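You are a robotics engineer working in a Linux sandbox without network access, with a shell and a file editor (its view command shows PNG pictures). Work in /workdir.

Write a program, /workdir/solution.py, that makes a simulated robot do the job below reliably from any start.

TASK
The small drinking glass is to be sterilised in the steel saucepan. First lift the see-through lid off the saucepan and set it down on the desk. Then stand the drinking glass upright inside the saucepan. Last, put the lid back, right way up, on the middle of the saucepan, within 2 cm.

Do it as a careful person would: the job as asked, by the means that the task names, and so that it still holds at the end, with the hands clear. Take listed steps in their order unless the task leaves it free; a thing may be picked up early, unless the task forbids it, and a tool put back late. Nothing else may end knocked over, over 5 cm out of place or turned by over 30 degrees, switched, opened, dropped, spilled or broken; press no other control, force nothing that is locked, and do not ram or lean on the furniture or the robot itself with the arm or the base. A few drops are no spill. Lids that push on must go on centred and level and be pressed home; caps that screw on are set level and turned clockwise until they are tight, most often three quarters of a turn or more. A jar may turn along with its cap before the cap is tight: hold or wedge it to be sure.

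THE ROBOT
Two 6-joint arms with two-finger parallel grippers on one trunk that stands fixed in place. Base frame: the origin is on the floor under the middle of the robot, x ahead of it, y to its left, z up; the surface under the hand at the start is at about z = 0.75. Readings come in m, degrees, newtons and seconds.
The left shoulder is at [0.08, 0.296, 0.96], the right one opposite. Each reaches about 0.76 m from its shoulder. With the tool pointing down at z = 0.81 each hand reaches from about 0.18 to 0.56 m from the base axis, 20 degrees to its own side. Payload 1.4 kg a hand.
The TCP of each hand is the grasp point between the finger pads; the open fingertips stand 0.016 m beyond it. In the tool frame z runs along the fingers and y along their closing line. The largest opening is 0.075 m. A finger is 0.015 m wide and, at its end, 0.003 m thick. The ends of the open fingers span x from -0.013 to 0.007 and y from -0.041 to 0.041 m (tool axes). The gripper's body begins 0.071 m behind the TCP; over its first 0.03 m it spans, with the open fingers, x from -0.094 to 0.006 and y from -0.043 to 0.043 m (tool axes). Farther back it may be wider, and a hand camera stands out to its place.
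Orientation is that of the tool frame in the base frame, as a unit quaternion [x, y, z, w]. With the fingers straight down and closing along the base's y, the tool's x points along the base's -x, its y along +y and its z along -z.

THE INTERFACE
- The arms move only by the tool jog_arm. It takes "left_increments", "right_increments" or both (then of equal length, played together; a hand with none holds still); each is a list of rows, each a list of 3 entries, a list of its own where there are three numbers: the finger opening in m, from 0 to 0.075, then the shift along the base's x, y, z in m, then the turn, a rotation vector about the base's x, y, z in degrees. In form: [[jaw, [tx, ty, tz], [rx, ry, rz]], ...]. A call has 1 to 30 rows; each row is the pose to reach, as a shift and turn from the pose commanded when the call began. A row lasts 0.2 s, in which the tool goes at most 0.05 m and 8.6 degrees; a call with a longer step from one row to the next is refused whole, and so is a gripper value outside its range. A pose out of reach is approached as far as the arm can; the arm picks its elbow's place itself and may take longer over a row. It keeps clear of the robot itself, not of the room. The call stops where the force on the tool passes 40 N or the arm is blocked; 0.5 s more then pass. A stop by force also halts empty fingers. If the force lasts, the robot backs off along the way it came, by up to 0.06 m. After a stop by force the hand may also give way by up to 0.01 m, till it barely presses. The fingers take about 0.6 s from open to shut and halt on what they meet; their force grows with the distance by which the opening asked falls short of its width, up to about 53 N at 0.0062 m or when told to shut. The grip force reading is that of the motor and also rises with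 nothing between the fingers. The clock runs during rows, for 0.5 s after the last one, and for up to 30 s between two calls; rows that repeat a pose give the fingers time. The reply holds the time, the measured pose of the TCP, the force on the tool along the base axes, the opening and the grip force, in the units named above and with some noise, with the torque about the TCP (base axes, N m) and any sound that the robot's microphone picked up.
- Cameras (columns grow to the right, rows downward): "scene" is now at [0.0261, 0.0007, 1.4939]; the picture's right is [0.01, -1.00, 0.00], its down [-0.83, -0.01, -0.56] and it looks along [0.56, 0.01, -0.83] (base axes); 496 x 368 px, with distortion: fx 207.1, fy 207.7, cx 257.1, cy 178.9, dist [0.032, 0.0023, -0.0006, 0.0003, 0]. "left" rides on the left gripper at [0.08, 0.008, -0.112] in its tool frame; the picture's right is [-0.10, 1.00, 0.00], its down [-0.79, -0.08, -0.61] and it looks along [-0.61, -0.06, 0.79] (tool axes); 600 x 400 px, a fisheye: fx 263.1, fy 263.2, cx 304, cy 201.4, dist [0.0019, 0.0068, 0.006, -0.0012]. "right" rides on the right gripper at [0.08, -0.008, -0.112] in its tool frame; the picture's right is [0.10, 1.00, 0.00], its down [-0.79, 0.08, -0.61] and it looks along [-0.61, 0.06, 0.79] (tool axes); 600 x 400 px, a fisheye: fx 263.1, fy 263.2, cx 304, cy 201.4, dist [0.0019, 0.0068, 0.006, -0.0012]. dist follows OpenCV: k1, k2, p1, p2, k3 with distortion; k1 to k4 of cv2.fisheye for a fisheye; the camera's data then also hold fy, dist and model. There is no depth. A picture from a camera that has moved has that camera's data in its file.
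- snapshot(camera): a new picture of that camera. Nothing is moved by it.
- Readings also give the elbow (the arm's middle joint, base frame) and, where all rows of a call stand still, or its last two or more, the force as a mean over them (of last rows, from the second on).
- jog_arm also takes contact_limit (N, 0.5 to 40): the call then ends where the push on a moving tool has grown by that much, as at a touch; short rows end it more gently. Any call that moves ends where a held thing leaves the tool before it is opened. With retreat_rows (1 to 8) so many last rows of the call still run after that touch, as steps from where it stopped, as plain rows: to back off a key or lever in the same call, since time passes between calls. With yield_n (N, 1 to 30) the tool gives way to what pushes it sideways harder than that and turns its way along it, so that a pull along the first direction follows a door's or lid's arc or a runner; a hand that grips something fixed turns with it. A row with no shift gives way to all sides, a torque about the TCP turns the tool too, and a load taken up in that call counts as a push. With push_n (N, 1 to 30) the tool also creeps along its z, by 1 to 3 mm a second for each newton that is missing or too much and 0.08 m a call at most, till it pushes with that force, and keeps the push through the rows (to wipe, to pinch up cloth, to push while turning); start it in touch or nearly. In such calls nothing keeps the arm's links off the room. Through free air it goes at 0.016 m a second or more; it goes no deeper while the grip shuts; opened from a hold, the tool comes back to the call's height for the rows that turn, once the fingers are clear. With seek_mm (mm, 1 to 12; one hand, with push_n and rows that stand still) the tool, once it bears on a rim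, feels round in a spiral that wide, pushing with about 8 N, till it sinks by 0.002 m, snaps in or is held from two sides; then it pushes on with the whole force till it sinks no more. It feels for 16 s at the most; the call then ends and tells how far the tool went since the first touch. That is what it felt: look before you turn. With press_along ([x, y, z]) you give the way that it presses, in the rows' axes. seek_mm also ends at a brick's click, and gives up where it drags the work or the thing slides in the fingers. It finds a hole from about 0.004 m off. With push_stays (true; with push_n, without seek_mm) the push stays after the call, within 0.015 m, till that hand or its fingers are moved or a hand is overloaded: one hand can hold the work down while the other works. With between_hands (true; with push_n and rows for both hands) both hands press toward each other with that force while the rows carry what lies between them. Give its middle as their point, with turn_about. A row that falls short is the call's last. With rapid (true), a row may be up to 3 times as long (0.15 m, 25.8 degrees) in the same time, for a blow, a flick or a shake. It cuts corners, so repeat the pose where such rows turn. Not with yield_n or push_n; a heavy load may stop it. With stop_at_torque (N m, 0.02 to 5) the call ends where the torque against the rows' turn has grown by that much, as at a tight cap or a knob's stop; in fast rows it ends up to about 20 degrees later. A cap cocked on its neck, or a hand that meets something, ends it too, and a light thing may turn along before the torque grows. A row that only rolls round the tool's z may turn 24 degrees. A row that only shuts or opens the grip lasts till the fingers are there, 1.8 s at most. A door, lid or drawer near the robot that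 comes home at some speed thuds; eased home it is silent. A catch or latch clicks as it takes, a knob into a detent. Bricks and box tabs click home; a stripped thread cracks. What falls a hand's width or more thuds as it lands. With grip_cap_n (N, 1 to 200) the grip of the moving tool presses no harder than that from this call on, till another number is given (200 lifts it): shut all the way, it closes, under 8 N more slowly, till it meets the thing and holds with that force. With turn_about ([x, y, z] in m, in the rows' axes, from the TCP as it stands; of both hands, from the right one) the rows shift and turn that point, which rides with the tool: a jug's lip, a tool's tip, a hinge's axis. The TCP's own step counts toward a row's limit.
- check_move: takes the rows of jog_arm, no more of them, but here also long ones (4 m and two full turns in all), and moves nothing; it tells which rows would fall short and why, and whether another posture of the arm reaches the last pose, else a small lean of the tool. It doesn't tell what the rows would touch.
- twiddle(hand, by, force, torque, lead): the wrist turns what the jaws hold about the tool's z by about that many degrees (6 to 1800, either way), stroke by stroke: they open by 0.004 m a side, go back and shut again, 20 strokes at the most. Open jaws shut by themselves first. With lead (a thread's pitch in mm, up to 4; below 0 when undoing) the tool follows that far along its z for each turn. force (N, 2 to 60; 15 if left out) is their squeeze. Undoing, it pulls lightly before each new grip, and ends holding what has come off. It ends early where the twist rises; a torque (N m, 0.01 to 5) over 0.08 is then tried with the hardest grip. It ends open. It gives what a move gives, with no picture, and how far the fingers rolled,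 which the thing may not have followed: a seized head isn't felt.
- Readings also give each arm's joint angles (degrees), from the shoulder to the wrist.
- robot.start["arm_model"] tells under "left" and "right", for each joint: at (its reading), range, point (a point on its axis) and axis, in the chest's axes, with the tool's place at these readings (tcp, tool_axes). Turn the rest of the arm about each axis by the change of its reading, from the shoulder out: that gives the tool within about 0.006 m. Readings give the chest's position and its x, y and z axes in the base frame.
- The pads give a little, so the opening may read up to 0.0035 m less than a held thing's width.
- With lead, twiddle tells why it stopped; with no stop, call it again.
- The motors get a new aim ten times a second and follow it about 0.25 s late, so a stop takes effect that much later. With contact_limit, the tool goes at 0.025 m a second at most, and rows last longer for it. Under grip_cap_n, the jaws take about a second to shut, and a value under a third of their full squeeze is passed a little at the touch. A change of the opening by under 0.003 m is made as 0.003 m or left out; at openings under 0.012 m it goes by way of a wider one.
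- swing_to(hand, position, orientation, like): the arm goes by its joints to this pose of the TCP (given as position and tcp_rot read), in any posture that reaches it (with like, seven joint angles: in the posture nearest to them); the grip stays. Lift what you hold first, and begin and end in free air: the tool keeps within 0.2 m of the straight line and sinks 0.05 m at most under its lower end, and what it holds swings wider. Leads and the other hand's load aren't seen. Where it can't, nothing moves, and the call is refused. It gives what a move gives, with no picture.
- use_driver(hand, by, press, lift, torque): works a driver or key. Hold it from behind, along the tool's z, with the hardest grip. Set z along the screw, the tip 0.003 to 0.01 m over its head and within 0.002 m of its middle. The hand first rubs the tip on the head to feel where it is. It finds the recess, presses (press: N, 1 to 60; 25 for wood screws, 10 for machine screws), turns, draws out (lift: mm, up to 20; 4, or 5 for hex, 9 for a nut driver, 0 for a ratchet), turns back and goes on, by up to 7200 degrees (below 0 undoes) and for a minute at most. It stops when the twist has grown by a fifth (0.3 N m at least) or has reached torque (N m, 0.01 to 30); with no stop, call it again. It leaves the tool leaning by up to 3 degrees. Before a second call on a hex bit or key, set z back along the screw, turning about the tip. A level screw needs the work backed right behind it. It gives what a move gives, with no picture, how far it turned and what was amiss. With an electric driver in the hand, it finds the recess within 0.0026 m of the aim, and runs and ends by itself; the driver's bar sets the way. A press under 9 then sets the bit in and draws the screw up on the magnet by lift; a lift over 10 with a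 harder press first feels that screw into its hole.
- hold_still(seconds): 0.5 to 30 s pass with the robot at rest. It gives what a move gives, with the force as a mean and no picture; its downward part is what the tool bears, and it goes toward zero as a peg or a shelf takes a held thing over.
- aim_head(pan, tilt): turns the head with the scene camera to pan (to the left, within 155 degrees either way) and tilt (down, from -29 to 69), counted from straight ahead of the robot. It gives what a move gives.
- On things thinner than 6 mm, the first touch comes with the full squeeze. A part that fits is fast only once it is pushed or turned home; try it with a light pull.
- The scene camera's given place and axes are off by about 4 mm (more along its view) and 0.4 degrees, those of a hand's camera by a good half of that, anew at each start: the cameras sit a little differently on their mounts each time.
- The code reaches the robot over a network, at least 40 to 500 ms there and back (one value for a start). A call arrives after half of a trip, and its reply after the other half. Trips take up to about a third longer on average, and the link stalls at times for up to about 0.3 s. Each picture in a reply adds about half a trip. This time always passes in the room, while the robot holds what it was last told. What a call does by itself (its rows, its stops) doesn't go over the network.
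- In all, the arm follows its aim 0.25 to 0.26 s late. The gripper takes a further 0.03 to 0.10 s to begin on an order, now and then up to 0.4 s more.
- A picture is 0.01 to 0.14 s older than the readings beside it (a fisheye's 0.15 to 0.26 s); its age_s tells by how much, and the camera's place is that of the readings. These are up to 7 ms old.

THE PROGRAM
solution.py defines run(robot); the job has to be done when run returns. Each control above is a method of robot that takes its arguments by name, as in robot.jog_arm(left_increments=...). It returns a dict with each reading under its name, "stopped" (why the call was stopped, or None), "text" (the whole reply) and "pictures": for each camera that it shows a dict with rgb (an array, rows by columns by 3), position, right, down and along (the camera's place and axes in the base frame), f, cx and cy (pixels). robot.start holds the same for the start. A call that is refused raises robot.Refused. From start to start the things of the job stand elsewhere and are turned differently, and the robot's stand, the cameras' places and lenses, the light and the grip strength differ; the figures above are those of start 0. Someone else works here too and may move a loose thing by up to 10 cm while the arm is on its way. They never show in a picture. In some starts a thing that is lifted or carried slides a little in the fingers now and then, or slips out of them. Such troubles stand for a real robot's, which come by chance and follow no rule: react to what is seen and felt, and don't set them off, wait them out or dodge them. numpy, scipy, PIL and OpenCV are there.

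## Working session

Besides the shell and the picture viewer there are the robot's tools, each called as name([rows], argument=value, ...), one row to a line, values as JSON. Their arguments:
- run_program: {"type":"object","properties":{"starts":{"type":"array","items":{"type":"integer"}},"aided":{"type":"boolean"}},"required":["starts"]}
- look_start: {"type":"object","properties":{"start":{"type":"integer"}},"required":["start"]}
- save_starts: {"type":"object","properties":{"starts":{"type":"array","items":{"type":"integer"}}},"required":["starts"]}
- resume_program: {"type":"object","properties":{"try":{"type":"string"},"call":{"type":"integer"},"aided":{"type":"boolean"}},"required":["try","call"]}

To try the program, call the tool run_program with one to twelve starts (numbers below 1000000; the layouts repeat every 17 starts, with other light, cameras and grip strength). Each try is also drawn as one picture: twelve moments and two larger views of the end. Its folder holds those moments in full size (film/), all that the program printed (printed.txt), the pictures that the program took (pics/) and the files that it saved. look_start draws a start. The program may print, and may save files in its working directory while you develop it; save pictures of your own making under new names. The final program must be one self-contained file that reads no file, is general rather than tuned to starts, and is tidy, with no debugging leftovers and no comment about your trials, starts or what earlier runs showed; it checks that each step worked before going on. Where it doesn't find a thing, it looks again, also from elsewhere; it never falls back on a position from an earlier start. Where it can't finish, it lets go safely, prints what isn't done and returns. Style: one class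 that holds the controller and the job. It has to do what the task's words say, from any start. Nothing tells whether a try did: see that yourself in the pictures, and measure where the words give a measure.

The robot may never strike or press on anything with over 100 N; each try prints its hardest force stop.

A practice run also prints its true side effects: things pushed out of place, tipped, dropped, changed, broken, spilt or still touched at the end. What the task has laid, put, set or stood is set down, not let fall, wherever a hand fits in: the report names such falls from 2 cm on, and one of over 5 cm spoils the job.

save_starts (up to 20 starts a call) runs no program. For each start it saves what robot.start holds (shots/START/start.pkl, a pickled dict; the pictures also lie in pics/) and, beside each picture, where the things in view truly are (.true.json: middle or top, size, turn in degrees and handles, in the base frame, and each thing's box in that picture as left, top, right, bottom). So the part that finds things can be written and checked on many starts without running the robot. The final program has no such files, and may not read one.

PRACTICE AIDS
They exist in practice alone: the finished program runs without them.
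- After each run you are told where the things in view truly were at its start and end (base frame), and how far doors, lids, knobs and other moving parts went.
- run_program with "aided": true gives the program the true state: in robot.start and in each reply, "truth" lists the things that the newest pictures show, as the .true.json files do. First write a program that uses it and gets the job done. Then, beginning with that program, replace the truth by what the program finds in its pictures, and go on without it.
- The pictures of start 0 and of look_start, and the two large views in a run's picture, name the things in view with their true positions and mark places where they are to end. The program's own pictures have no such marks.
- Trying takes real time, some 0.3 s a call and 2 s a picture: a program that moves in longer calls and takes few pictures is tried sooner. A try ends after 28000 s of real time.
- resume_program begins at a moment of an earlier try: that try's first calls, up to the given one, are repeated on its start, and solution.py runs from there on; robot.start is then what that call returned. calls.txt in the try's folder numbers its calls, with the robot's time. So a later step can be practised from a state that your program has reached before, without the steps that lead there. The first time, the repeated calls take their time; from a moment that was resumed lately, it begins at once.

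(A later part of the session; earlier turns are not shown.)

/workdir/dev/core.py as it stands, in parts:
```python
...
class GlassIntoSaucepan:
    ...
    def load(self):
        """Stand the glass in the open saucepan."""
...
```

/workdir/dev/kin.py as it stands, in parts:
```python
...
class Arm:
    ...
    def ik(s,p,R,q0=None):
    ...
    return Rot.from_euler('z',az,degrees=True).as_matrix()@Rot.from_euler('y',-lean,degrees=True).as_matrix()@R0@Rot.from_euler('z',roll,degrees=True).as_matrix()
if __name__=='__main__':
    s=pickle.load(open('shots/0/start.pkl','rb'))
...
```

```bash
cd /workdir; cut -c1-220 runs/008_start0/printed.txt
```

```text
   jog#1 t=3.8 l at [0.2891 0.3783 1.1006] lead [-0.8 -1.6  0.6] [-0.2  0.4  0. ] F [1.7, -1.3, 3.0] w 0.075
   jog#2 t=7.8 r at [ 0.2877 -0.3804  1.0996] lead [-2.2 -0.3 -0.4] [ 0.4  0.5 -0.2] F [1.6, 0.8, 1.4] w 0.075
  LOOK 0 #4 survey scene [('n lid', [0.572, 0.131, 0.865], 0), ('glass', [0.314, 0.006, 0.786], 0), ('cepan', [0.638, 0.182, 0.799], 0)]
  desk True pan [0.5651 0.1302 0.845 ] handle 36.0 lid [0.5651 0.1302 0.85  ] glass [0.3074 0.0067 0.821 ]
PLAN lay the lid aside [('left', 25, 0, [0.565, 0.13, 0.889], 0.0), ('left', 25, 0, [0.4, 0.305, 0.803], 0.3)]
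   jog#5 t=14.8 l at [0.5218 0.1481 0.9768] lead [-0.6  3.6  2.8] [-0.  -0.5  0.8] F [-6.0, 2.0, -2.2] w 0.075
  LOOK 1 #6 uncover/pick left [('n lid', [0.572, 0.131, 0.865], 0), ('glass', [0.314, 0.006, 0.786], 0), ('cepan', [0.638, 0.182, 0.799], 0)]
    find lid [0.5673 0.1338 0.842 ] d=[ 2.2  3.6 -8. ] n=[ 0.0519 -0.0045] share 0.97 sup 0.97
   jog#7 t=17.8 l at [0.5555 0.138  0.9226] lead [-1.6 -0.9  3. ] [-0.1 -0.3  0.1] F [-6.7, 2.0, -1.5] w 0.075
  LOOK 2 #8 uncover/pick left [('n lid', [0.572, 0.131, 0.865], 0), ('glass', [0.314, 0.006, 0.786], 0), ('cepan', [0.638, 0.182, 0.799], 0)]
    find lid [0.5747 0.1346 0.8444] d=[ 0.5  1.4 -0.3] n=[-0.0055  0.0007] share 0.83 sup 0.96
   jog#9 t=20.5 l at [0.5702 0.1331 0.8893] lead [-2.2 -2.2  6. ] [-0.1 -0.1  0.2] F [-3.5, 1.1, -0.1] w 0.075
   jog#10 t=21.6 l at [0.5734 0.1342 0.8854] lead [-0.6 -2.8  6.7] [-0.1 -0.5 -0.1] F [0.9, -0.6, 2.0] w 0.075
   jog#11 t=22.6 l at [0.5723 0.1353 0.8807] lead [-0.9 -2.5  3.6] [-0.  -0.4 -0.1] F [-9.9, 2.1, -0.8] w 0.075
   jog#12 t=23.6 l at [0.5725 0.1354 0.8818] lead [-0.7 -2.4  2.8] [-0.  -0.5 -0.1] F [-7.1, 1.9, -0.1] w 0.075
  LOOK 3 #13 uncover/pick left [('n lid', [0.572, 0.131, 0.865], 0), ('glass', [0.314, 0.006, 0.786], 0), ('cepan', [0.638, 0.182, 0.799], 0)]
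    find lid [0.5743 0.134  0.8439] d=[ 0.1 -0.6 -0.4] n=[-0.0001 -0.0006] share 0.59 sup 0.78
  fingers#14 0.0 0.0399 52.4 [0.5735 0.1351 0.885 ]
   jog#15 t=27.4 l at [0.5723 0.1357 0.886 ] lead [-1.1 -2.2 -3.6] [ 0.1  0.2 -0.3] F [-7.4, 1.5, -4.2] w 0.0399
   jog#16 t=28.7 l at [0.572  0.136  0.8867] lead [-1.5 -1.7 -8.7] [ 0.3  0.6 -0.4] F [-0.3, -1.6, -3.5] w 0.0399
   jog#17 t=29.9 l at [0.5709 0.136  0.8886] lead [ -3.   -1.2 -12.1] [ 0.4  1.2 -0.6] F [2.7, -1.9, -1.9] w 0.0399
   jog#18 t=31.5 l at [0.5665 0.1376 0.9053] lead [ -7.4   0.4 -11.4] [ 0.8  2.2 -0.4] F [-5.0, 1.4, -5.3] w 0.0399
   jog#19 t=32.8 l at [0.5706 0.1363 0.9098] lead [ -7.8   0.7 -10.3] [ 0.8  2.5 -0.5] F [-6.0, 1.2, -4.3] w 0.0399
  LOOK 4 #20 uncover/pick left [('n lid', [0.569, 0.133, 0.889], 1), ('glass', [0.314, 0.006, 0.786], 0), ('cepan', [0.638, 0.182, 0.799], 0)]
    find lid [0.5718 0.1355 0.8685] d=[ 0.1  0.4 -3.3] n=[ 0.0172 -0.0029] share 0.59 sup 0.80
   jog#21 t=34.7 l at [0.5425 0.1466 0.9322] lead [ -5.6   0.5 -18.1] [ 0.8  2.4 -0.2] F [1.2, -0.7, -3.3] w 0.0399
   jog#22 t=38.3 l at [0.3999 0.304  0.9413] lead [-6.  -1.2 -9. ] [ 0.1  2.4 -0.1] F [0.3, -1.7, -2.8] w 0.0399
   jog#23 t=41.1 l at [0.3961 0.3049 0.8477] lead [-7.7 -0.5 -2.9] [0.1 1.6 0.1] F [-0.6, -0.8, -0.4] w 0.0399
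  LOOK 5 #24 uncover left [('n lid', [0.398, 0.305, 0.83], 1), ('glass', [0.314, 0.006, 0.786], 0), ('cepan', [0.638, 0.182, 0.799], 0)]
    find lid [0.3982 0.3048 0.8064] d=[ 0.1  0.4 -0. ] n=[0.0045 0.0068] share 0.59 sup 0.79
   jog#25 t=43.2 l at [0.3955 0.3047 0.8282] lead [-8.1 -0.3 -3.4] [0.1 1.7 0.1] F [0.9, 0.1, 0.2] w 0.0399
   jog#26 t=44.5 l at [0.3974 0.3049 0.8234] lead [-7.8 -0.2 -3. ] [-0.   1.8  0. ] F [-0.9, -0.2, -0.7] w 0.0399
   jog#27 t=45.9 l at [0.3975 0.305  0.8165] lead [-7.7 -0.1 -1.9] [-0.   1.8  0. ] F [-0.3, 0.1, -1.5] w 0.0399
   jog#28 t=47.1 l at [0.3973 0.3048 0.8099] lead [-7.9 -0.3 -2.5] [-0.   1.8  0. ] F [-0.2, 0.0, -1.5] w 0.0399
   jog#29 t=49.2 l at [0.3911 0.304  0.7986] lead [-6.6 -0.9 -1.7] [-0.3  1.2  0.1] F [2.0, 0.6, -1.6] w 0.0399
   jog#30 t=50.4 l at [0.3917 0.3048 0.7981] lead [-6.  -0.1  1.8] [-0.3  1.   0.1] F [-2.8, -1.3, 1.8] w 0.0399
   jog#31 t=51.6 l at [0.393 0.305 0.797] lead [-4.7  0.1  4.7] [0.1 0.7 0.1] F [-1.9, -0.2, 3.1] w 0.0399
   jog#32 t=52.9 l at [0.3946 0.3062 0.7965] lead [-3.1  1.3  8.2] [0.3 0.4 0.4] F [-4.4, 0.0, 8.3] w 0.0399
  fingers#33 0.075 0.0749 0.0 [0.3944 0.306  0.7968]
   jog#34 t=58.4 l at [0.3856 0.3055 0.8418] lead [-2.8 -0.4 -5. ] [-0.   0.7  0.1] F [-0.5, 1.0, -2.8] w 0.0749
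   jog#35 t=60.4 l at [0.3571 0.3049 0.8919] lead [ 2.7 -0.2  0.1] [-0.  -0.1  0.1] F [2.7, 0.1, 0.5] w 0.0749
   jog#36 t=62.9 l at [0.3472 0.3044 0.9371] lead [-1.9 -0.3 -4.8] [-0.1  0.7 -0. ] F [-0.5, 1.4, -2.1] w 0.0749
   jog#37 t=64.3 l at [0.3155 0.3033 0.9657] lead [-1.6 -0.7 -4.3] [-0.1  0.7 -0. ] F [0.5, 0.1, -2.2] w 0.0749
   jog#38 t=66.7 l at [0.29   0.3792 1.0965] lead [ 0.1 -0.7 -3.5] [-0.1  0.2  0.1] F [1.6, -1.2, -2.0] w 0.0749
  LOOK 6 #40 survey scene [('n lid', [0.397, 0.307, 0.779], 0), ('glass', [0.314, 0.006, 0.786], 0), ('cepan', [0.638, 0.182, 0.799], 0)]
  desk True pan [0.5635 0.13   0.845 ] handle 36.0 lid [0.3886 0.3065 0.764 ] glass [0.3073 0.0068 0.821 ]
PLAN put the glass in the saucepan [('left', 20, 0, [0.307, 0.007, 0.81], 0.0), ('left', 20, -15, [0.563, 0.13, 0.815], 0.6)]
   jog#41 t=75.4 l at [0.2769 0.0444 0.9509] lead [-1.4  3.3  0.9] [0.  0.1 0.4] F [-2.1, 3.2, -0.1] w 0.0749
   jog#42 t=76.8 l at [0.2799 0.0403 0.901 ] lead [ 1.6 -0.8  6. ] [-0.4 -0.4  0.2] F [0.0, 0.2, 1.3] w 0.0749
  LOOK 7 #43 load/pick left [('n lid', [0.397, 0.307, 0.779], 0), ('glass', [0.314, 0.006, 0.786], 0), ('cepan', [0.638, 0.182, 0.799], 0)]
    find glass [0.3156 0.013  0.8241] d=[8.3 6.3 3.1] n=[0.0052 0.0109] share 1.00 sup 1.00
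   jog#44 t=79.4 l at [0.3024 0.0279 0.8499] lead [-2.   0.3  0.9] [ 0.3 -0.1  0.2] F [-1.8, 2.1, 0.7] w 0.0749
  LOOK 8 #45 load/pick left [('n lid', [0.397, 0.307, 0.779], 0), ('glass', [0.314, 0.006, 0.786], 0), ('cepan', [0.638, 0.182, 0.799], 0)]
    find glass [0.3165 0.013  0.8229] d=[ 0.6 -0.8 -1.1] n=[-0.0041  0.0077] share 1.00 sup 1.00
   jog#46 t=82.2 l at [0.3124 0.0163 0.8137] lead [-2.7  1.5  2. ] [0.2 0.3 0.2] F [-2.4, 1.9, 0.6] w 0.0749
   jog#47 t=83.2 l at [0.3151 0.0138 0.8127] lead [-2.1  0.2  2.5] [ 0.  -0.1  0.1] F [-2.4, 1.2, 0.5] w 0.0749
  LOOK 9 #48 load/pick left [('n lid', [0.397, 0.307, 0.779], 0), ('glass', [0.314, 0.006, 0.786], 0), ('cepan', [0.638, 0.182, 0.799], 0)]
    find glass [0.316  0.0117 0.8225] d=[-0.5 -1.5 -0.2] n=[0.0057 0.0006] share 0.91 sup 1.00
  fingers#49 0.0 0.0557 31.3 [0.3149 0.0138 0.8114]
   jog#50 t=87.6 l at [0.3119 0.0163 0.8144] lead [-5.3  3.6 -8.8] [ 1.1  0.9 -0. ] F [-0.4, 0.6, -2.5] w 0.0557
   jog#51 t=88.8 l at [0.3148 0.0137 0.8216] lead [-4.8  2.9 -9.3] [ 1.2  1.  -0. ] F [-0.5, -1.1, -2.2] w 0.0557
   jog#52 t=90.5 l at [0.3151 0.0146 0.8374] lead [-4.5  3.8 -9.5] [ 1.4  1.2 -0. ] F [-0.3, 0.4, -3.4] w 0.0557
  LOOK 10 #53 load/pick left [('n lid', [0.397, 0.307, 0.779], 0), ('glass', [0.313, 0.007, 0.812], 1), ('cepan', [0.638, 0.182, 0.799], 0)]
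    find glass [0.3156 0.0122 0.8488] d=[-0.5 -0.2  1.7] n=[ 0.0195 -0.0169] share 0.53 sup 1.00
   jog#54 t=93.2 l at [0.2967 0.0361 0.9372] lead [-3.6  1.6 -9. ] [ 0.9  0.9 -0.2] F [-1.4, 2.3, -4.1] w 0.0557
   jog#55 t=97.2 l at [0.5145 0.1595 0.9455] lead [-3.5 -0.8 -0.7] [0.2 0.6 0. ] F [-6.5, 1.1, -2.5] w 0.0557
  LOOK 11 #56 load/sight_pan_past_held left [('n lid', [0.397, 0.307, 0.779], 0), ('glass', [0.516, 0.154, 0.922], 0), ('cepan', [0.638, 0.182, 0.799], 0)]
    find glass [0.516  0.1576 0.9561] d=[ 0.4  0.1 -0.9] n=[-0.0068  0.008 ] share 0.50 sup 0.89
    find saucepan [0.5737 0.1359 0.8391] d=[10.2  5.9 -5.9] n=[ 0.0171 -0.0117] share 0.83 sup 0.96
   jog#57 t=99.6 l at [0.5496 0.1484 0.9126] lead [ -8.    0.9 -16.5] [ 0.7  2.8 -0. ] F [5.8, -2.7, -2.2] w 0.0552
   jog#58 t=100.8 l at [0.56   0.1467 0.9444] lead [-0.2 -2.4  7.6] [-0.5 -1.2  0.1] F [-5.1, 1.2, 0.1] w 0.0552
   jog#59 t=102.3 l at [0.5531 0.1499 0.9176] lead [-2.  -2.  -3.1] [0.  0.7 0.1] F [6.8, -1.8, 1.3] w 0.0552
  LOOK 12 #60 load/sight_pan_past_held left [('n lid', [0.397, 0.307, 0.779], 0), ('glass', [0.551, 0.146, 0.892], 2), ('cepan', [0.638, 0.182, 0.799], 0)]
    find glass [0.5511 0.1506 0.9308] d=[-3.7  2.7  2.7] n=[ 0.0246 -0.0121] share 0.49 sup 0.98
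    find saucepan [0.5734 0.1344 0.8369] d=[-2.2 -0.3 -3.5] n=[ 0.01   -0.0041] share 0.88 sup 1.00
   jog#61 t=105.2 l at [0.5697 0.1416 0.853 ] lead [-0.4  1.4  0.1] [ 0.3  0.2 -0.1] F [-0.3, 0.7, -1.0] w 0.0552
  LOOK 13 #62 load/sight_pan_past_held left [('n lid', [0.397, 0.307, 0.779], 0), ('glass', [0.57, 0.14, 0.829], 1), ('cepan', [0.638, 0.182, 0.799], 0)]
    find glass [0.5673 0.1422 0.8665] d=[-0.1 -0.2  0.3] n=[ 0.0029 -0.0051] share 0.50 sup 1.00
    find saucepan [0.5745 0.1301 0.8407] d=[ 0.3 -4.   3.5] n=[-0.0176  0.0054] share 0.73 sup 0.97
   jog#63 t=108.2 l at [0.5786 0.1334 0.8224] lead [-0.1  2.5  0.5] [ 0.2  0.4 -0.1] F [0.8, -0.4, -0.2] w 0.0552
   jog#64 t=109.3 l at [0.5758 0.1319 0.8163] lead [-1.5  4.  -6.9] [ 0.2  0.9 -0.3] F [11.3, -3.0, -2.1] w 0.0552
   jog#65 t=110.7 l at [0.5745 0.1296 0.8189] lead [ -3.5   3.5 -10.1] [0.2 1.5 0. ] F [9.3, -1.3, -1.8] w 0.0552
   jog#66 t=112.0 l at [0.5763 0.1292 0.8217] lead [ -3.3   3.2 -11.3] [0.3 1.7 0.3] F [4.9, -0.8, -0.7] w 0.0552
   jog#67 t=113.4 l at [0.5764 0.1293 0.8166] lead [-3.2  3.3 -8.4] [0.2 1.5 0.3] F [5.5, -1.4, -0.7] w 0.0552
   jog#68 t=114.6 l at [0.5776 0.1285 0.8155] lead [-2.   2.5 -3.5] [0.1 1.1 0.2] F [3.6, 0.7, 0.7] w 0.0552
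   jog#69 t=116.8 l at [0.5804 0.1283 0.8145] lead [ 3.7 -1.2 11.4] [-0.4 -1.   0.2] F [0.1, 0.2, 2.3] w 0.0552
  fingers#70 0.069 0.0692 0.1 [0.5795 0.1286 0.8122]
   jog#71 t=121.5 l at [0.5745 0.1324 0.8553] lead [ 0.   0.5 -6.9] [0.3 0.7 0. ] F [14.1, -4.6, 0.0] w 0.0692
   jog#72 t=123.6 l at [0.5483 0.1479 0.9013] lead [ 2.2 -2.8 -5.9] [0.3 0.3 0. ] F [6.9, -2.3, 0.1] w 0.0692
  LOOK 14 #73 load left [('n lid', [0.397, 0.307, 0.779], 0), ('glass', [0.581, 0.126, 0.791], 0), ('cepan', [0.638, 0.182, 0.799], 0)]
    find glass [0.5813 0.1304 0.8277] d=[7.  0.3 6.1] n=[-0.0079  0.0021] share 1.00 sup 1.00
   jog#74 t=126.0 l at [0.5412 0.1517 0.947 ] lead [-0.4 -0.6 -4.3] [0.2 0.6 0.1] F [-5.4, 1.2, -3.3] w 0.0692
   jog#75 t=127.3 l at [0.513  0.1699 0.9591] lead [ -1.9  -0.1 -10.9] [0.5 1.6 0.1] F [-6.2, 0.1, -5.0] w 0.0692
   jog#76 t=131.5 l at [0.2914 0.38   1.0988] lead [ 1.5  0.1 -1.2] [0.  0.1 0. ] F [1.5, -0.9, -0.8] w 0.075
  LOOK 15 #78 survey scene [('n lid', [0.397, 0.307, 0.779], 0), ('glass', [0.581, 0.126, 0.791], 0), ('cepan', [0.638, 0.182, 0.799], 0)]
  desk True pan [0.5636 0.13   0.845 ] handle 36.0 lid [0.3886 0.3064 0.764 ] glass None
PLAN put the lid back [('left', 25, -15, [0.389, 0.306, 0.803], 0.2), ('left', 25, 15, [0.564, 0.13, 0.889], 0.2)]
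   jog#79 t=137.5 l at [0.3449 0.3178 0.9538] lead [0.  0.6 3.8] [ 0.  -0.4  0.4] F [-1.0, 0.8, 0.7] w 0.075
   jog#80 t=139.1 l at [0.3451 0.3178 0.8927] lead [0.2 0.6 4.7] [ 0.1 -0.4  0.3] F [0.0, -0.1, 2.0] w 0.075
  LOOK 16 #81 cover/pick left [('n lid', [0.397, 0.307, 0.779], 0), ('glass', [0.581, 0.126, 0.791], 0), ('cepan', [0.638, 0.182, 0.799], 0)]
    find lid [0.3958 0.3062 0.7571] d=[ 7.2 -0.3 -6.9] n=[ 0.0147 -0.0039] share 0.85 sup 0.85
   jog#82 t=142.1 l at [0.3764 0.3098 0.8334] lead [-3.9 -0.1  0.5] [-0.2  0.   0. ] F [-3.3, 0.2, -1.1] w 0.075
  LOOK 17 #83 cover/pick left [('n lid', [0.397, 0.307, 0.779], 0), ('glass', [0.581, 0.126, 0.791], 0), ('cepan', [0.638, 0.182, 0.799], 0)]
    find lid [0.3971 0.3055 0.7565] d=[-0.6 -0.1 -1.4] n=[-0.0003 -0.0026] share 0.77 sup 0.85
   jog#84 t=144.8 l at [0.3929 0.306  0.7964] lead [-2.3  0.2  0.8] [-0.1  0.1 -0.1] F [-2.6, 0.8, 1.6] w 0.075
   jog#85 t=145.8 l at [0.3954 0.3056 0.796 ] lead [-1.5 -0.   1.1] [-0.1  0.2 -0.3] F [-2.5, 1.0, 1.4] w 0.075
  LOOK 18 #86 cover/pick left [('n lid', [0.397, 0.307, 0.779], 0), ('glass', [0.581, 0.126, 0.791], 0), ('cepan', [0.638, 0.182, 0.799], 0)]
    find lid [0.3965 0.3049 0.7558] d=[-0.6 -0.3 -0.8] n=[ 0.0019 -0.0019] share 0.58 sup 0.77
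  fingers#87 0.0 0.0398 53.6 [0.3972 0.3059 0.797 ]
   jog#88 t=149.6 l at [0.3907 0.3054 0.799 ] lead [-6.4 -0.  -8.4] [-0.1  1.2 -0. ] F [0.1, 0.1, -4.4] w 0.0398
   jog#89 t=150.9 l at [0.3884 0.3057 0.8028] lead [-12.2   0.1 -11.3] [-0.2  2.9 -0. ] F [0.1, 0.4, -5.0] w 0.0398
   jog#90 t=152.1 l at [0.3934 0.3057 0.8072] lead [-12.5   0.2 -10.8] [-0.2  3.1  0. ] F [-0.1, 0.5, -3.9] w 0.0398
   jog#91 t=153.7 l at [0.3942 0.3055 0.8213] lead [-11.7  -0.  -12.7] [-0.2  2.9 -0.1] F [0.2, 0.5, -5.1] w 0.0398
  LOOK 19 #92 cover/pick left [('n lid', [0.395, 0.307, 0.803], 1), ('glass', [0.581, 0.126, 0.791], 0), ('cepan', [0.638, 0.182, 0.799], 0)]
    find lid [0.3946 0.305  0.78  ] d=[-0.2  0.1 -1. ] n=[0.0238 0.0038] share 0.58 sup 0.78
   jog#93 t=156.8 l at [0.3682 0.3109 0.9371] lead [ -7.4  -1.7 -12.9] [-0.   2.7  0.3] F [0.1, -0.9, -4.6] w 0.0396
   jog#94 t=160.7 l at [0.518  0.137  0.9446] lead [-6.2  3.9 -9.4] [ 0.5  2.  -0.3] F [-8.7, 4.6, -4.9] w 0.0396
  LOOK 20 #95 cover/sight_pan_past_held left [('n lid', [0.515, 0.135, 0.925], 1), ('glass', [0.581, 0.126, 0.791], 0), ('cepan', [0.638, 0.182, 0.799], 0)]
    find lid [0.5176 0.1371 0.9037] d=[-1.5 -0.   0.4] n=[-0.0111 -0.0134] share 0.61 sup 0.86
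    find saucepan [0.5772 0.135  0.8405] d=[13.6  5.  -4.5] n=[-0.0082 -0.0176] share 0.69 sup 0.99
   jog#96 t=163.4 l at [0.5563 0.1339 0.9268] lead [-6.5 -1.2 -9.2] [ 0.3  2.1 -0.3] F [-6.2, 2.1, -3.6] w 0.0396
   jog#97 t=164.5 l at [0.5544 0.1346 0.922 ] lead [ -5.4  -1.5 -13.4] [ 0.7  2.5 -0.3] F [4.7, -1.5, -0.5] w 0.0396
   jog#98 t=165.5 l at [0.5526 0.1358 0.9185] lead [ -5.6  -0.7 -19.9] [ 1.   3.  -0.3] F [7.3, -3.5, -0.8] w 0.0396
   jog#99 t=166.7 l at [0.5513 0.1353 0.9207] lead [ -6.7  -0.8 -23.3] [ 1.2  3.4 -0.3] F [3.3, -1.5, -3.4] w 0.0396
   jog#100 t=167.8 l at [0.5519 0.1352 0.9271] lead [ -6.8  -0.8 -20.8] [ 1.1  3.2 -0.3] F [5.9, -2.1, -1.6] w 0.0396
  LOOK 21 #101 cover/sight_pan_past_held left [('n lid', [0.548, 0.132, 0.907], 1), ('glass', [0.581, 0.126, 0.791], 0), ('cepan', [0.638, 0.182, 0.799], 0)]
    find lid [0.5511 0.135  0.8864] d=[0.1 0.2 0.2] n=[-0.0001 -0.0005] share 0.61 sup 0.86
    find saucepan [0.5779 0.1345 0.8405] d=[1.5 1.3 0.4] n=[-0.0013 -0.0019] share 0.41 sup 1.00
   jog#102 t=170.6 l at [0.5781 0.1352 0.9236] lead [-6.9 -0.2 -7.5] [0.5 2.  0.2] F [2.4, -2.2, -1.0] w 0.0393
   jog#103 t=172.0 l at [0.5803 0.1343 0.913 ] lead [-5.  -0.6 -7.2] [0.5 1.8 0.1] F [1.3, 0.1, -2.3] w 0.0393
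   jog#104 t=173.0 l at [0.5778 0.1351 0.8983] lead [ -6.2   0.  -19. ] [0.8 3.1 0.2] F [9.9, -3.6, -3.9] w 0.0393
   jog#105 t=174.5 l at [0.584  0.1328 0.9268] lead [-0.6 -1.9  1.4] [-0.3  0.1  0.1] F [-5.2, 2.1, -0.8] w 0.0393
   jog#106 t=176.1 l at [0.5739 0.1354 0.8974] lead [ -6.6  -0.6 -14.7] [0.4 2.5 0.1] F [-2.9, 1.3, -2.9] w 0.0393
   jog#107 t=177.6 l at [0.5791 0.1345 0.9144] lead [-4.9 -0.9 -6.5] [-0.   1.6  0.1] F [-4.2, 1.2, -2.5] w 0.0392
   jog#108 t=179.0 l at [0.5773 0.1357 0.8983] lead [ -6.3   0.3 -11.6] [ 0.4  2.1 -0.2] F [-12.1, 3.9, -5.1] w 0.0392
   jog#109 t=180.0 l at [0.58   0.1345 0.9018] lead [ -4.6  -0.  -11. ] [ 0.5  2.3 -0.3] F [5.0, -2.0, -1.2] w 0.0392
   jog#110 t=181.5 l at [0.5776 0.1353 0.8932] lead [ -7.    0.8 -11.6] [ 0.6  2.4 -0.3] F [-13.7, 4.3, -6.0] w 0.0392
   jog#111 t=182.7 l at [0.5791 0.1347 0.8933] lead [-5.5  0.2 -5.5] [ 0.3  1.6 -0.4] F [-1.5, 0.6, -1.9] w 0.0392
   jog#112 t=185.0 l at [0.58   0.1337 0.8888] lead [ 1.4 -0.9  7.7] [-0.2 -0.8 -0.3] F [11.6, -4.0, 5.2] w 0.0392
  fingers#113 0.075 0.075 0.1 [0.5793 0.1331 0.8847]
  !! 114 None ["left hand out of reach, approached as far as the arm can: row 8 (row 8: the arm can't take that pose from this posture; short by 0.006 m and 0.0 degrees)"]
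   jog#114 t=189.3 l at [0.5759 0.1337 0.9363] lead [2.6 0.2 1.6] [-0.5 -1.5 -0.1] F [-4.5, 2.9, 0.8] w 0.075
   jog#115 t=191.3 l at [0.5372 0.1359 0.9627] lead [ -2.2   0.2 -17. ] [ 0.4  2.3 -0.3] F [2.3, -0.4, -1.1] w 0.075
  LOOK 22 #116 cover/sight left [('n lid', [0.567, 0.132, 0.869], 3), ('glass', [0.581, 0.126, 0.791], 0), ('cepan', [0.638, 0.182, 0.799], 0)]
    find lid [0.57   0.1346 0.8503] d=[-7.7  0.2  4.9] n=[ 0.0344 -0.0158] share 0.96 sup 0.96
   jog#117 t=196.3 l at [0.2876 0.3804 1.092 ] lead [-2.3  0.5 -8. ] [-0.1  1.3  0.2] F [1.7, 0.4, 1.5] w 0.075
  LOOK 23 #119 survey scene [('n lid', [0.567, 0.132, 0.869], 3), ('glass', [0.581, 0.126, 0.791], 0), ('cepan', [0.638, 0.182, 0.799], 0)]
  desk True pan [0.5624 0.1325 0.845 ] handle 34.0 lid [0.5624 0.1325 0.85  ] glass None
Done: the glass stands in the saucepan and the lid is back on.
END
```

View /workdir/runs/008_start0/film.png

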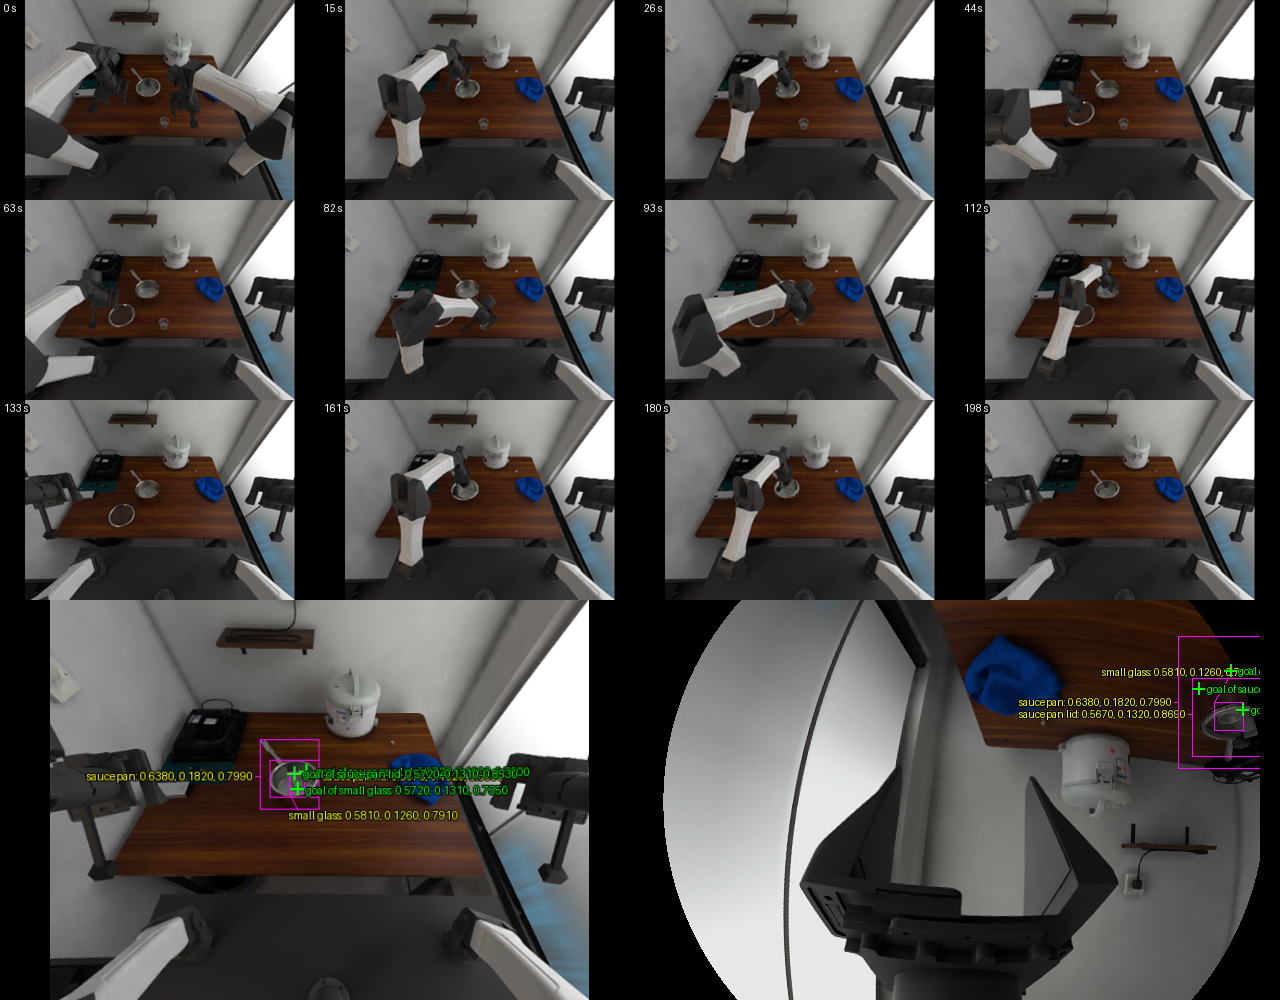

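```bash
cd /workdir; python3 - <<'E'
import pickle,numpy as np
np.set_printoptions(precision=3,suppress=True,linewidth=200)
s=pickle.load(open('shots/0/start.pkl','rb'))
for k,v in s['arm_model']['left'].items(): print(k,v)
for e in pickle.load(open('runs/008_start0/log.pkl','rb')):
    if e['cam']!='scene': print(e['call'],e['tag'],e['st']['left_joint angles'],e['st']['left_position'])
E
sed -n 98,112p runs/008_start0/calls.txt | cut -c1-250
```

```text
at [11.31, 7.73, 0.0, 84.86, 87.55, 90.27, 11.31]
range [[-148.0, 173.0], [-88.0, 118.0], [0.0, 0.0], [2.0, 175.0], [-88.0, 88.0], [2.0, 178.0], [-118.0, 118.0]]
point [[0.06, 0.3, -0.0409], [0.0796, 0.2961, 0.0], [0.0796, 0.2961, 0.0], [0.1144, 0.2891, 0.2616], [0.3571, 0.2406, 0.3105], [0.3956, 0.2329, 0.2364], [0.3568, 0.2408, 0.2012]]
axis [[0.0, 0.0, -1.0], [0.1961, 0.9806, 0.0], [0.0, 0.0, 0.0], [0.1961, 0.9806, 0.0], [0.1961, 0.9806, 0.0], [0.9806, -0.1961, -0.0025], [0.0015, -0.0052, 1.0]]
slides [False, False, False, False, False, False, False]
tcp [0.3127, 0.2415, 0.0702]
tool_axes [[-1.0, 0.0, 0.0015], [0.0, 1.0, 0.0052], [-0.0015, 0.0052, -1.0]]
6 uncover/pick [18.3, 35.4, 0.0, 59.8, 59.3, 90.2, 0.3] [0.5218, 0.1481, 0.9768]
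8 uncover/pick [17.9, 49.3, 0.0, 47.7, 60.6, 89.1, -0.3] [0.5555, 0.138, 0.9226]
13 uncover/pick [17.6, 54.5, 0.0, 47.6, 55.5, 89.1, -0.9] [0.5725, 0.1354, 0.8818]
20 uncover/pick [17.5, 57.1, 0.0, 36.1, 65.5, 89.0, -0.8] [0.5706, 0.1363, 0.9098]
24 uncover [-1.3, 11.2, 0.0, 124.3, 22.3, 89.1, 0.3] [0.3961, 0.3049, 0.8477]
43 load/pick [49.4, 10.3, 0.0, 111.1, 40.5, 89.4, 0.2] [0.2799, 0.0403, 0.901]
45 load/pick [47.8, 19.9, 0.0, 111.2, 31.4, 88.5, -1.4] [0.3024, 0.0279, 0.8499]
48 load/pick [47.7, 26.9, 0.0, 110.7, 23.9, 88.1, -1.7] [0.3151, 0.0138, 0.8127]
53 load/pick [47.6, 24.9, 0.0, 107.3, 30.5, 88.1, -1.8] [0.3151, 0.0146, 0.8374]
56 load/sight_pan_past_held [16.2, 41.1, 0.0, 56.0, 65.5, 83.0, -16.1] [0.5145, 0.1595, 0.9455]
60 load/sight_pan_past_held [16.2, 62.6, 0.0, 22.9, 79.5, 83.6, -16.2] [0.5531, 0.1499, 0.9176]
62 load/sight_pan_past_held [16.5, 63.9, 0.0, 35.2, 65.0, 83.5, -16.0] [0.5697, 0.1416, 0.853]
73 load [16.5, 51.6, 0.0, 47.6, 62.9, 83.5, -15.7] [0.5483, 0.1479, 0.9013]
81 cover/pick [-5.7, -4.0, 0.0, 129.0, 33.6, 81.9, -17.5] [0.3451, 0.3178, 0.8927]
83 cover/pick [-3.6, 10.3, 0.0, 128.8, 20.7, 82.4, -15.8] [0.3764, 0.3098, 0.8334]
86 cover/pick [-2.4, 19.4, 0.0, 127.6, 12.7, 83.1, -15.1] [0.3954, 0.3056, 0.796]
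92 cover/pick [-2.4, 15.8, 0.0, 125.0, 19.5, 83.3, -14.8] [0.3942, 0.3055, 0.8213]
95 cover/sight_pan_past_held [20.1, 39.8, 0.0, 58.9, 60.4, 95.6, 15.2] [0.518, 0.137, 0.9446]
101 cover/sight_pan_past_held [19.1, 51.0, 0.0, 43.3, 65.2, 95.5, 14.5] [0.5519, 0.1352, 0.9271]
116 cover/sight [19.5, 53.1, 0.0, 30.8, 77.5, 95.5, 14.6] [0.5372, 0.1359, 0.9627]
98 165.5 s jog_arm
99 166.7 s jog_arm
100 167.8 s jog_arm
101 167.9 s snapshot
102 170.6 s jog_arm
103 172.0 s jog_arm
104 173.0 s jog_arm
105 174.5 s jog_arm
106 176.1 s jog_arm
107 177.6 s jog_arm
108 179.0 s jog_arm
109 180.0 s jog_arm
110 181.5 s jog_arm
111 182.7 s jog_arm
112 185.0 s jog_arm
```

```bash
cd /workdir; cat dev/kin.py | sed -n '1,30p' > /tmp/k.py; python3 - <<'E'
k=open('/workdir/dev/kin.py').read().split("if __name__")[0]
import pickle
s=pickle.load(open('/workdir/shots/0/start.pkl','rb'))
open('/workdir/solution.py','w').write(k+f'''
M={ {a:__import__('numpy').array(b).tolist() for a,b in s['arm_model']['left'].items()} }
np.set_printoptions(precision=2,suppress=True,linewidth=200)
def run(robot):
    arm=Arm(M,np.array([0,0,.96]))
    r=robot.start
    p=np.array([0.5519+0.0068,0.1352+0.0008,0.9271+0.0208]);R=(Rot.from_rotvec([1.1,3.2,-.3],degrees=True).inv()*Rot.from_quat(r['left_tcp_rot'])).as_matrix()
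    def rep(tag,r):
        q=np.array(r['left_joint angles'])[[0,1,3,4,5,6]]
        qc=arm.ik(p,R,q)[0];qm=arm.ik(np.array(r['left_position']),Rot.from_quat(r['left_tcp_rot']).as_matrix(),q)[0]
        print(tag,r['time_s'],'pos',(np.array(r['left_position'])*1000).round(1),'lead',((r['left_position']-p)*1000).round(1),'qc',qc[1:4],'qm-qc',(qm-qc),'q-qm',(q-qm)[1:4],r['left_contact_force'])
    rep('s',r)
    for i in range(3): rep('hold',robot.hold_still(seconds=.5))
    def step(d,n=2):
        nonlocal p
        d=np.array(d)/1000;p=p+d
        rep(str(d*1000),robot.jog_arm(left_increments=[[0,(d*min(1,(i+1)/n)).tolist(),[0,0,0]] for i in range(n+1)]))
        rep('   hold',robot.hold_still(seconds=.5))
    for d in ([0,0,-3],[0,0,-3],[0,0,-3],[0,0,3],[0,0,3],[0,0,3],[3,-1,0],[3,-1,0],[-3,1,0],[-3,1,0],[-3,1,0]):step(d)
    for d in ([0,0,-3],[0,0,-3],[0,0,3],[0,0,3],[3,-1,0],[3,-1,0],[-3,1,0],[-3,1,0]):step(d,8)
''')
E
```

```text
(no output)
```

resume_program(try="008_start0", call=101)

```text
start 0: the program ran to its end; ended at 226 s after 41 calls; force stops 0; side effects: saucepan lid is still touched; picture: runs/009_start0/film.png
truly, at the start (base frame, m): saucepan lid middle [0.572, 0.131, 0.865], turned 38.0 degrees; repair desk top [0.672, 0.1, 0.75], turned -90.0 degrees; small glass middle [0.314, 0.006, 0.786], turned -21.0 degrees; saucepan top [0.572, 0.131, 0.755], turned 38.0 degrees; saucepan middle [0.638, 0.182, 0.799], turned 38.0 degrees
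truly, at the end (base frame, m): saucepan lid middle [0.543, 0.135, 0.908], turned 76.0 degrees; repair desk top [0.672, 0.1, 0.75], turned -90.0 degrees; small glass middle [0.581, 0.126, 0.791], turned -8.0 degrees; saucepan top [0.572, 0.131, 0.755], turned 38.0 degrees; saucepan middle [0.638, 0.182, 0.799], turned 38.0 degrees; lid latch middle [0.863, -0.109, 0.922], turned to -0.0 degrees (shut 0.0, open 60.0); cook lever middle [0.948, 0.016, 0.828], slid to -0.0 (shut 0.0, open 0.012)
truly, parts that move: lid latch turns from 0 (shut) to 60 (open) degrees: -0 at the start, -0 to -0 on the way, -0 at the end; cook lever slides from 0 (shut) to 12 (open) mm: -0 at the start, -0 to -0 on the way, -0 at the end
4] qm-qc [0.14 1.93 0.39 1.12 0.09 0.06] q-qm [-0.06  0.1  -0.05] [7.6, -2.7, -0.3]
[ 0.  0. -3.] 203.5 pos [549.5 137.9 922.9] lead [ -6.2   0.9 -19. ] qc [47.33 47.26 61.49] qm-qc [0.13 2.01 0.09 1.17 0.02 0.05] q-qm [-0.04  0.05  0.04] [6.4, -2.0, -1.5]
   hold 204.6 pos [549.4 138.  922.9] lead [ -6.3   1.  -19. ] qc [47.33 47.26 61.49] qm-qc [0.12 1.96 0.18 1.14 0.01 0.04] q-qm [ 0.01 -0.03  0.07] [7.2, -3.0, -1.6]
[0. 0. 3.] 207.1 pos [549.6 138.  923.2] lead [ -6.1   1.  -21.7] qc [47.53 46.22 62.33] qm-qc [ 0.1   2.02  0.67  0.69 -0.01  0.15] q-qm [-0.15  0.31 -0.22] [-0.9, 0.6, -3.6]
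   hold 208.2 pos [549.6 137.9 923.4] lead [ -6.1   0.9 -21.5] qc [47.53 46.22 62.33] qm-qc [ 0.11  2.04  0.59  0.75 -0.    0.16] q-qm [-0.27  0.39 -0.28] [3.3, -1.5, -3.9]
[0. 0. 3.] 210.6 pos [549.8 137.8 928.4] lead [ -5.9   0.8 -19.5] qc [47.76 45.12 63.2 ] qm-qc [0.14 1.82 0.56 0.78 0.07 0.16] q-qm [-0.08  0.12 -0.09] [-1.1, 0.0, -4.8]
   hold 211.8 pos [549.8 137.8 928.5] lead [ -5.9   0.8 -19.4] qc [47.76 45.12 63.2 ] qm-qc [0.14 1.83 0.53 0.81 0.07 0.16] q-qm [-0.08  0.15 -0.12] [0.1, -0.1, -3.5]
[ 3. -1.  0.] 214.2 pos [552.8 137.  937. ] lead [ -5.9   1.  -10.9] qc [49.1  42.7  64.28] qm-qc [ 0.08  0.79  0.59  0.9  -0.05  0.08] q-qm [-0.09  0.1  -0.08] [-4.3, 1.3, -3.6]
   hold 215.3 pos [552.8 137.  937. ] lead [ -5.9   1.  -10.9] qc [49.1  42.7  64.28] qm-qc [ 0.08  0.79  0.59  0.9  -0.05  0.08] q-qm [-0.09  0.1  -0.08] [-4.4, 2.1, -4.3]
[ 3. -1.  0.] 217.8 pos [555.4 136.  939.3] lead [-6.3  1.  -8.6] qc [50.54 40.07 65.46] qm-qc [0.12 0.35 0.9  0.8  0.03 0.09] q-qm [ 0.1  -0.17  0.14] [-7.7, 4.2, -6.1]
   hold 218.9 pos [555.4 136.  939.3] lead [-6.3  1.  -8.6] qc [50.54 40.07 65.46] qm-qc [0.12 0.35 0.9  0.8  0.03 0.09] q-qm [ 0.1  -0.17  0.14] [-7.4, 3.2, -5.2]
[-3.  1.  0.] 221.3 pos [553.3 136.8 933.9] lead [ -5.4   0.8 -14. ] qc [49.1  42.7  64.28] qm-qc [ 0.09  1.46  0.02  1.16 -0.03  0.1 ] q-qm [ 0.04 -0.12  0.06] [5.5, -1.9, -1.6]
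   hold 222.4 pos [553.3 136.8 933.9] lead [ -5.4   0.8 -14. ] qc [49.1  42.7  64.28] qm-qc [ 0.09  1.46  0.03  1.16 -0.03  0.1 ] q-qm [ 0.04 -0.03  0.06] [4.1, -2.1, -1.7]
[-3.  1.  0.] 224.9 pos [550.2 137.6 928.2] lead [ -5.5   0.6 -19.7] qc [47.76 45.12 63.21] qm-qc [ 0.13  2.19 -0.08  1.17  0.02  0.06] q-qm [ 0.05 -0.13  0.13] [7.3, -2.0, -1.2]
   hold 226.0 pos [550.1 137.6 928.2] lead [ -5.6   0.6 -19.7] qc [47.76 45.12 63.21] qm-qc [ 0.14  2.15 -0.02  1.14  0.02  0.06] q-qm [ 0.09 -0.2   0.15] [6.9, -2.2, -1.0]
```

```bash
cd /workdir; cut -c1-200 runs/009_start0/printed.txt | sed 's/q-qm.*\] \[/ [/'
```

```text
s 167.9 pos [551.8 135.2 927.3] lead [ -6.9  -0.8 -20.6] qc [49.09 42.72 64.27] qm-qc [0.33 1.97 0.49 0.94 0.01 0.03]  [6.0, -2.1, -2.5]
hold 169.1 pos [551.8 135.3 927.3] lead [ -6.9  -0.7 -20.6] qc [49.09 42.72 64.27] qm-qc [0.32 1.95 0.51 0.92 0.01 0.02]  [4.7, -2.3, -2.4]
hold 170.2 pos [551.8 135.3 927.4] lead [ -6.9  -0.7 -20.5] qc [49.09 42.72 64.27] qm-qc [0.33 1.77 0.83 0.68 0.05 0.02]  [5.5, -2.4, -2.2]
hold 171.3 pos [551.8 135.3 927.4] lead [ -6.9  -0.7 -20.5] qc [49.09 42.72 64.27] qm-qc [0.33 1.77 0.83 0.68 0.07 0.13]  [5.6, -2.0, -2.6]
[ 0.  0. -3.] 172.6 pos [551.7 135.9 926.1] lead [ -7.   -0.1 -18.8] qc [48.83 43.88 63.37] qm-qc [0.27 1.81 0.37 1.1  0.04 0.07]  [5.5, -2.1, -1.3]
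   hold 173.7 pos [551.7 136.  926.1] lead [ -7.    0.  -18.8] qc [48.83 43.88 63.37] qm-qc [0.26 1.8  0.4  1.08 0.04 0.06]  [6.3, -2.1, -2.1]
[ 0.  0. -3.] 174.9 pos [552.5 135.9 925. ] lead [ -6.2  -0.1 -16.9] qc [48.6  44.99 62.49] qm-qc [ 0.25  2.08 -0.54  1.62  0.09  0.15]  [6.2, -2.8, -1.5]
   hold 176.1 pos [552.5 136.  925. ] lead [ -6.2   0.  -16.9] qc [48.6  44.99 62.49] qm-qc [ 0.24  2.07 -0.51  1.61  0.08  0.14]  [5.9, -3.3, -1.2]
[ 0.  0. -3.] 177.3 pos [551.6 136.5 920.1] lead [ -7.1   0.5 -18.8] qc [48.39 46.06 61.63] qm-qc [ 0.23  2.05 -0.08  1.47  0.12  0.14]  [5.9, -1.9, -0.4]
   hold 178.4 pos [551.6 136.6 920.1] lead [ -7.1   0.6 -18.8] qc [48.39 46.06 61.63] qm-qc [ 0.22  2.04 -0.06  1.46  0.12  0.13]  [6.4, -2.9, -0.8]
[0. 0. 3.] 179.8 pos [551.3 136.8 920.3] lead [ -7.4   0.8 -21.6] qc [48.59 45.01 62.48] qm-qc [0.19 1.89 0.83 0.83 0.08 0.12]  [1.0, -0.5, -3.6]
   hold 180.9 pos [551.4 136.8 920.4] lead [ -7.3   0.8 -21.5] qc [48.59 45.01 62.48] qm-qc [0.19 1.93 0.73 0.88 0.08 0.12]  [0.1, -0.5, -4.1]
[0. 0. 3.] 182.2 pos [551.5 136.5 924. ] lead [ -7.2   0.5 -20.9] qc [48.83 43.89 63.36] qm-qc [0.23 1.79 0.86 0.79 0.12 0.15]  [-0.3, -0.9, -5.1]
   hold 183.3 pos [551.5 136.5 924.1] lead [ -7.2   0.5 -20.8] qc [48.83 43.89 63.36] qm-qc [0.23 1.8  0.83 0.81 0.12 0.15]  [-1.4, -0.8, -4.2]
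[0. 0. 3.] 184.5 pos [552.  136.6 928.8] lead [ -6.7   0.6 -19.1] qc [49.09 42.72 64.27] qm-qc [0.18 1.73 0.59 0.95 0.03 0.1 ]  [-3.5, 0.6, -4.5]
   hold 185.7 pos [552.1 136.6 929. ] lead [ -6.6   0.6 -18.9] qc [49.09 42.72 64.27] qm-qc [0.19 1.6  0.8  0.76 0.07 0.09]  [-2.8, -0.3, -5.2]
[ 3. -1.  0.] 186.9 pos [555.3 135.5 938.2] lead [-6.4  0.5 -9.7] qc [50.54 40.08 65.46] qm-qc [ 0.17  0.53  0.8   0.84 -0.01  0.04]  [-6.9, 2.4, -5.5]
   hold 188.0 pos [555.3 135.5 938.3] lead [-6.4  0.5 -9.6] qc [50.54 40.08 65.46] qm-qc [ 0.17  0.54  0.76  0.87 -0.01  0.04]  [-6.6, 1.4, -5.1]
[ 3. -1.  0.] 189.3 pos [557.9 135.  938.2] lead [-6.8  1.  -9.7] qc [52.12 37.18 66.78] qm-qc [ 0.14 -0.04  1.89  0.21  0.04  0.11]  [-8.1, 2.1, -5.6]
   hold 190.4 pos [558.  135.  938.2] lead [-6.7  1.  -9.7] qc [52.12 37.18 66.78] qm-qc [ 0.14 -0.    1.81  0.24  0.04  0.1 ]  [-6.9, 1.9, -3.2]
[-3.  1.  0.] 191.7 pos [555.7 135.6 934.5] lead [ -6.    0.6 -13.4] qc [50.54 40.07 65.46] qm-qc [ 0.15  1.08  0.59  0.87 -0.    0.03]  [12.2, -4.8, 0.8]
   hold 192.8 pos [555.8 135.6 934.1] lead [ -5.9   0.6 -13.8] qc [50.54 40.08 65.46] qm-qc [ 0.14  1.09  0.66  0.79 -0.    0.03]  [5.0, -1.5, -0.4]
[-3.  1.  0.] 194.0 pos [552.4 136.9 925.9] lead [ -6.3   0.9 -22. ] qc [49.09 42.71 64.27] qm-qc [0.13 2.37 0.03 1.25 0.03 0.08]  [7.9, -3.2, -2.2]
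   hold 195.2 pos [552.4 137.  925.9] lead [ -6.3   1.  -22. ] qc [49.09 42.71 64.27] qm-qc [0.12 2.35 0.05 1.24 0.02 0.07]  [7.0, -2.9, -1.3]
[-3.  1.  0.] 196.4 pos [550.  137.9 927.5] lead [ -5.7   0.9 -20.4] qc [47.76 45.12 63.21] qm-qc [ 0.13  2.3  -0.15  1.28  0.09  0.05]  [7.0, -1.8, -1.7]
   hold 197.5 pos [550.  137.9 927.5] lead [ -5.7   0.9 -20.4] qc [47.76 45.12 63.21] qm-qc [ 0.13  2.3  -0.15  1.28  0.09  0.05]  [7.5, -3.1, -1.8]
[ 0.  0. -3.] 199.9 pos [548.9 138.2 925. ] lead [ -6.8   1.2 -19.9] qc [47.53 46.21 62.34] qm-qc [0.14 1.92 0.42 1.09 0.09 0.06]  [7.8, -3.2, -1.2]
   hold 201.1 pos [548.9 138.2 925.1] lead [ -6.8   1.2 -19.8] qc [47.53 46.21 62.34] qm-qc [0.14 1.93 0.39 1.12 0.09 0.06]  [7.6, -2.7, -0.3]
[ 0.  0. -3.] 203.5 pos [549.5 137.9 922.9] lead [ -6.2   0.9 -19. ] qc [47.33 47.26 61.49] qm-qc [0.13 2.01 0.09 1.17 0.02 0.05]  [6.4, -2.0, -1.5]
   hold 204.6 pos [549.4 138.  922.9] lead [ -6.3   1.  -19. ] qc [47.33 47.26 61.49] qm-qc [0.12 1.96 0.18 1.14 0.01 0.04]  [7.2, -3.0, -1.6]
[0. 0. 3.] 207.1 pos [549.6 138.  923.2] lead [ -6.1   1.  -21.7] qc [47.53 46.22 62.33] qm-qc [ 0.1   2.02  0.67  0.69 -0.01  0.15]  [-0.9, 0.6, -3.6]
   hold 208.2 pos [549.6 137.9 923.4] lead [ -6.1   0.9 -21.5] qc [47.53 46.22 62.33] qm-qc [ 0.11  2.04  0.59  0.75 -0.    0.16]  [3.3, -1.5, -3.9]
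[0. 0. 3.] 210.6 pos [549.8 137.8 928.4] lead [ -5.9   0.8 -19.5] qc [47.76 45.12 63.2 ] qm-qc [0.14 1.82 0.56 0.78 0.07 0.16]  [-1.1, 0.0, -4.8]
   hold 211.8 pos [549.8 137.8 928.5] lead [ -5.9   0.8 -19.4] qc [47.76 45.12 63.2 ] qm-qc [0.14 1.83 0.53 0.81 0.07 0.16]  [0.1, -0.1, -3.5]
[ 3. -1.  0.] 214.2 pos [552.8 137.  937. ] lead [ -5.9   1.  -10.9] qc [49.1  42.7  64.28] qm-qc [ 0.08  0.79  0.59  0.9  -0.05  0.08]  [-4.3, 1.3, -3.6]
   hold 215.3 pos [552.8 137.  937. ] lead [ -5.9   1.  -10.9] qc [49.1  42.7  64.28] qm-qc [ 0.08  0.79  0.59  0.9  -0.05  0.08]  [-4.4, 2.1, -4.3]
[ 3. -1.  0.] 217.8 pos [555.4 136.  939.3] lead [-6.3  1.  -8.6] qc [50.54 40.07 65.46] qm-qc [0.12 0.35 0.9  0.8  0.03 0.09]  [-7.7, 4.2, -6.1]
   hold 218.9 pos [555.4 136.  939.3] lead [-6.3  1.  -8.6] qc [50.54 40.07 65.46] qm-qc [0.12 0.35 0.9  0.8  0.03 0.09]  [-7.4, 3.2, -5.2]
[-3.  1.  0.] 221.3 pos [553.3 136.8 933.9] lead [ -5.4   0.8 -14. ] qc [49.1  42.7  64.28] qm-qc [ 0.09  1.46  0.02  1.16 -0.03  0.1 ]  [5.5, -1.9, -1.6]
   hold 222.4 pos [553.3 136.8 933.9] lead [ -5.4   0.8 -14. ] qc [49.1  42.7  64.28] qm-qc [ 0.09  1.46  0.03  1.16 -0.03  0.1 ]  [4.1, -2.1, -1.7]
[-3.  1.  0.] 224.9 pos [550.2 137.6 928.2] lead [ -5.5   0.6 -19.7] qc [47.76 45.12 63.21] qm-qc [ 0.13  2.19 -0.08  1.17  0.02  0.06]  [7.3, -2.0, -1.2]
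   hold 226.0 pos [550.1 137.6 928.2] lead [ -5.6   0.6 -19.7] qc [47.76 45.12 63.21] qm-qc [ 0.14  2.15 -0.02  1.14  0.02  0.06]  [6.9, -2.2, -1.0]
```

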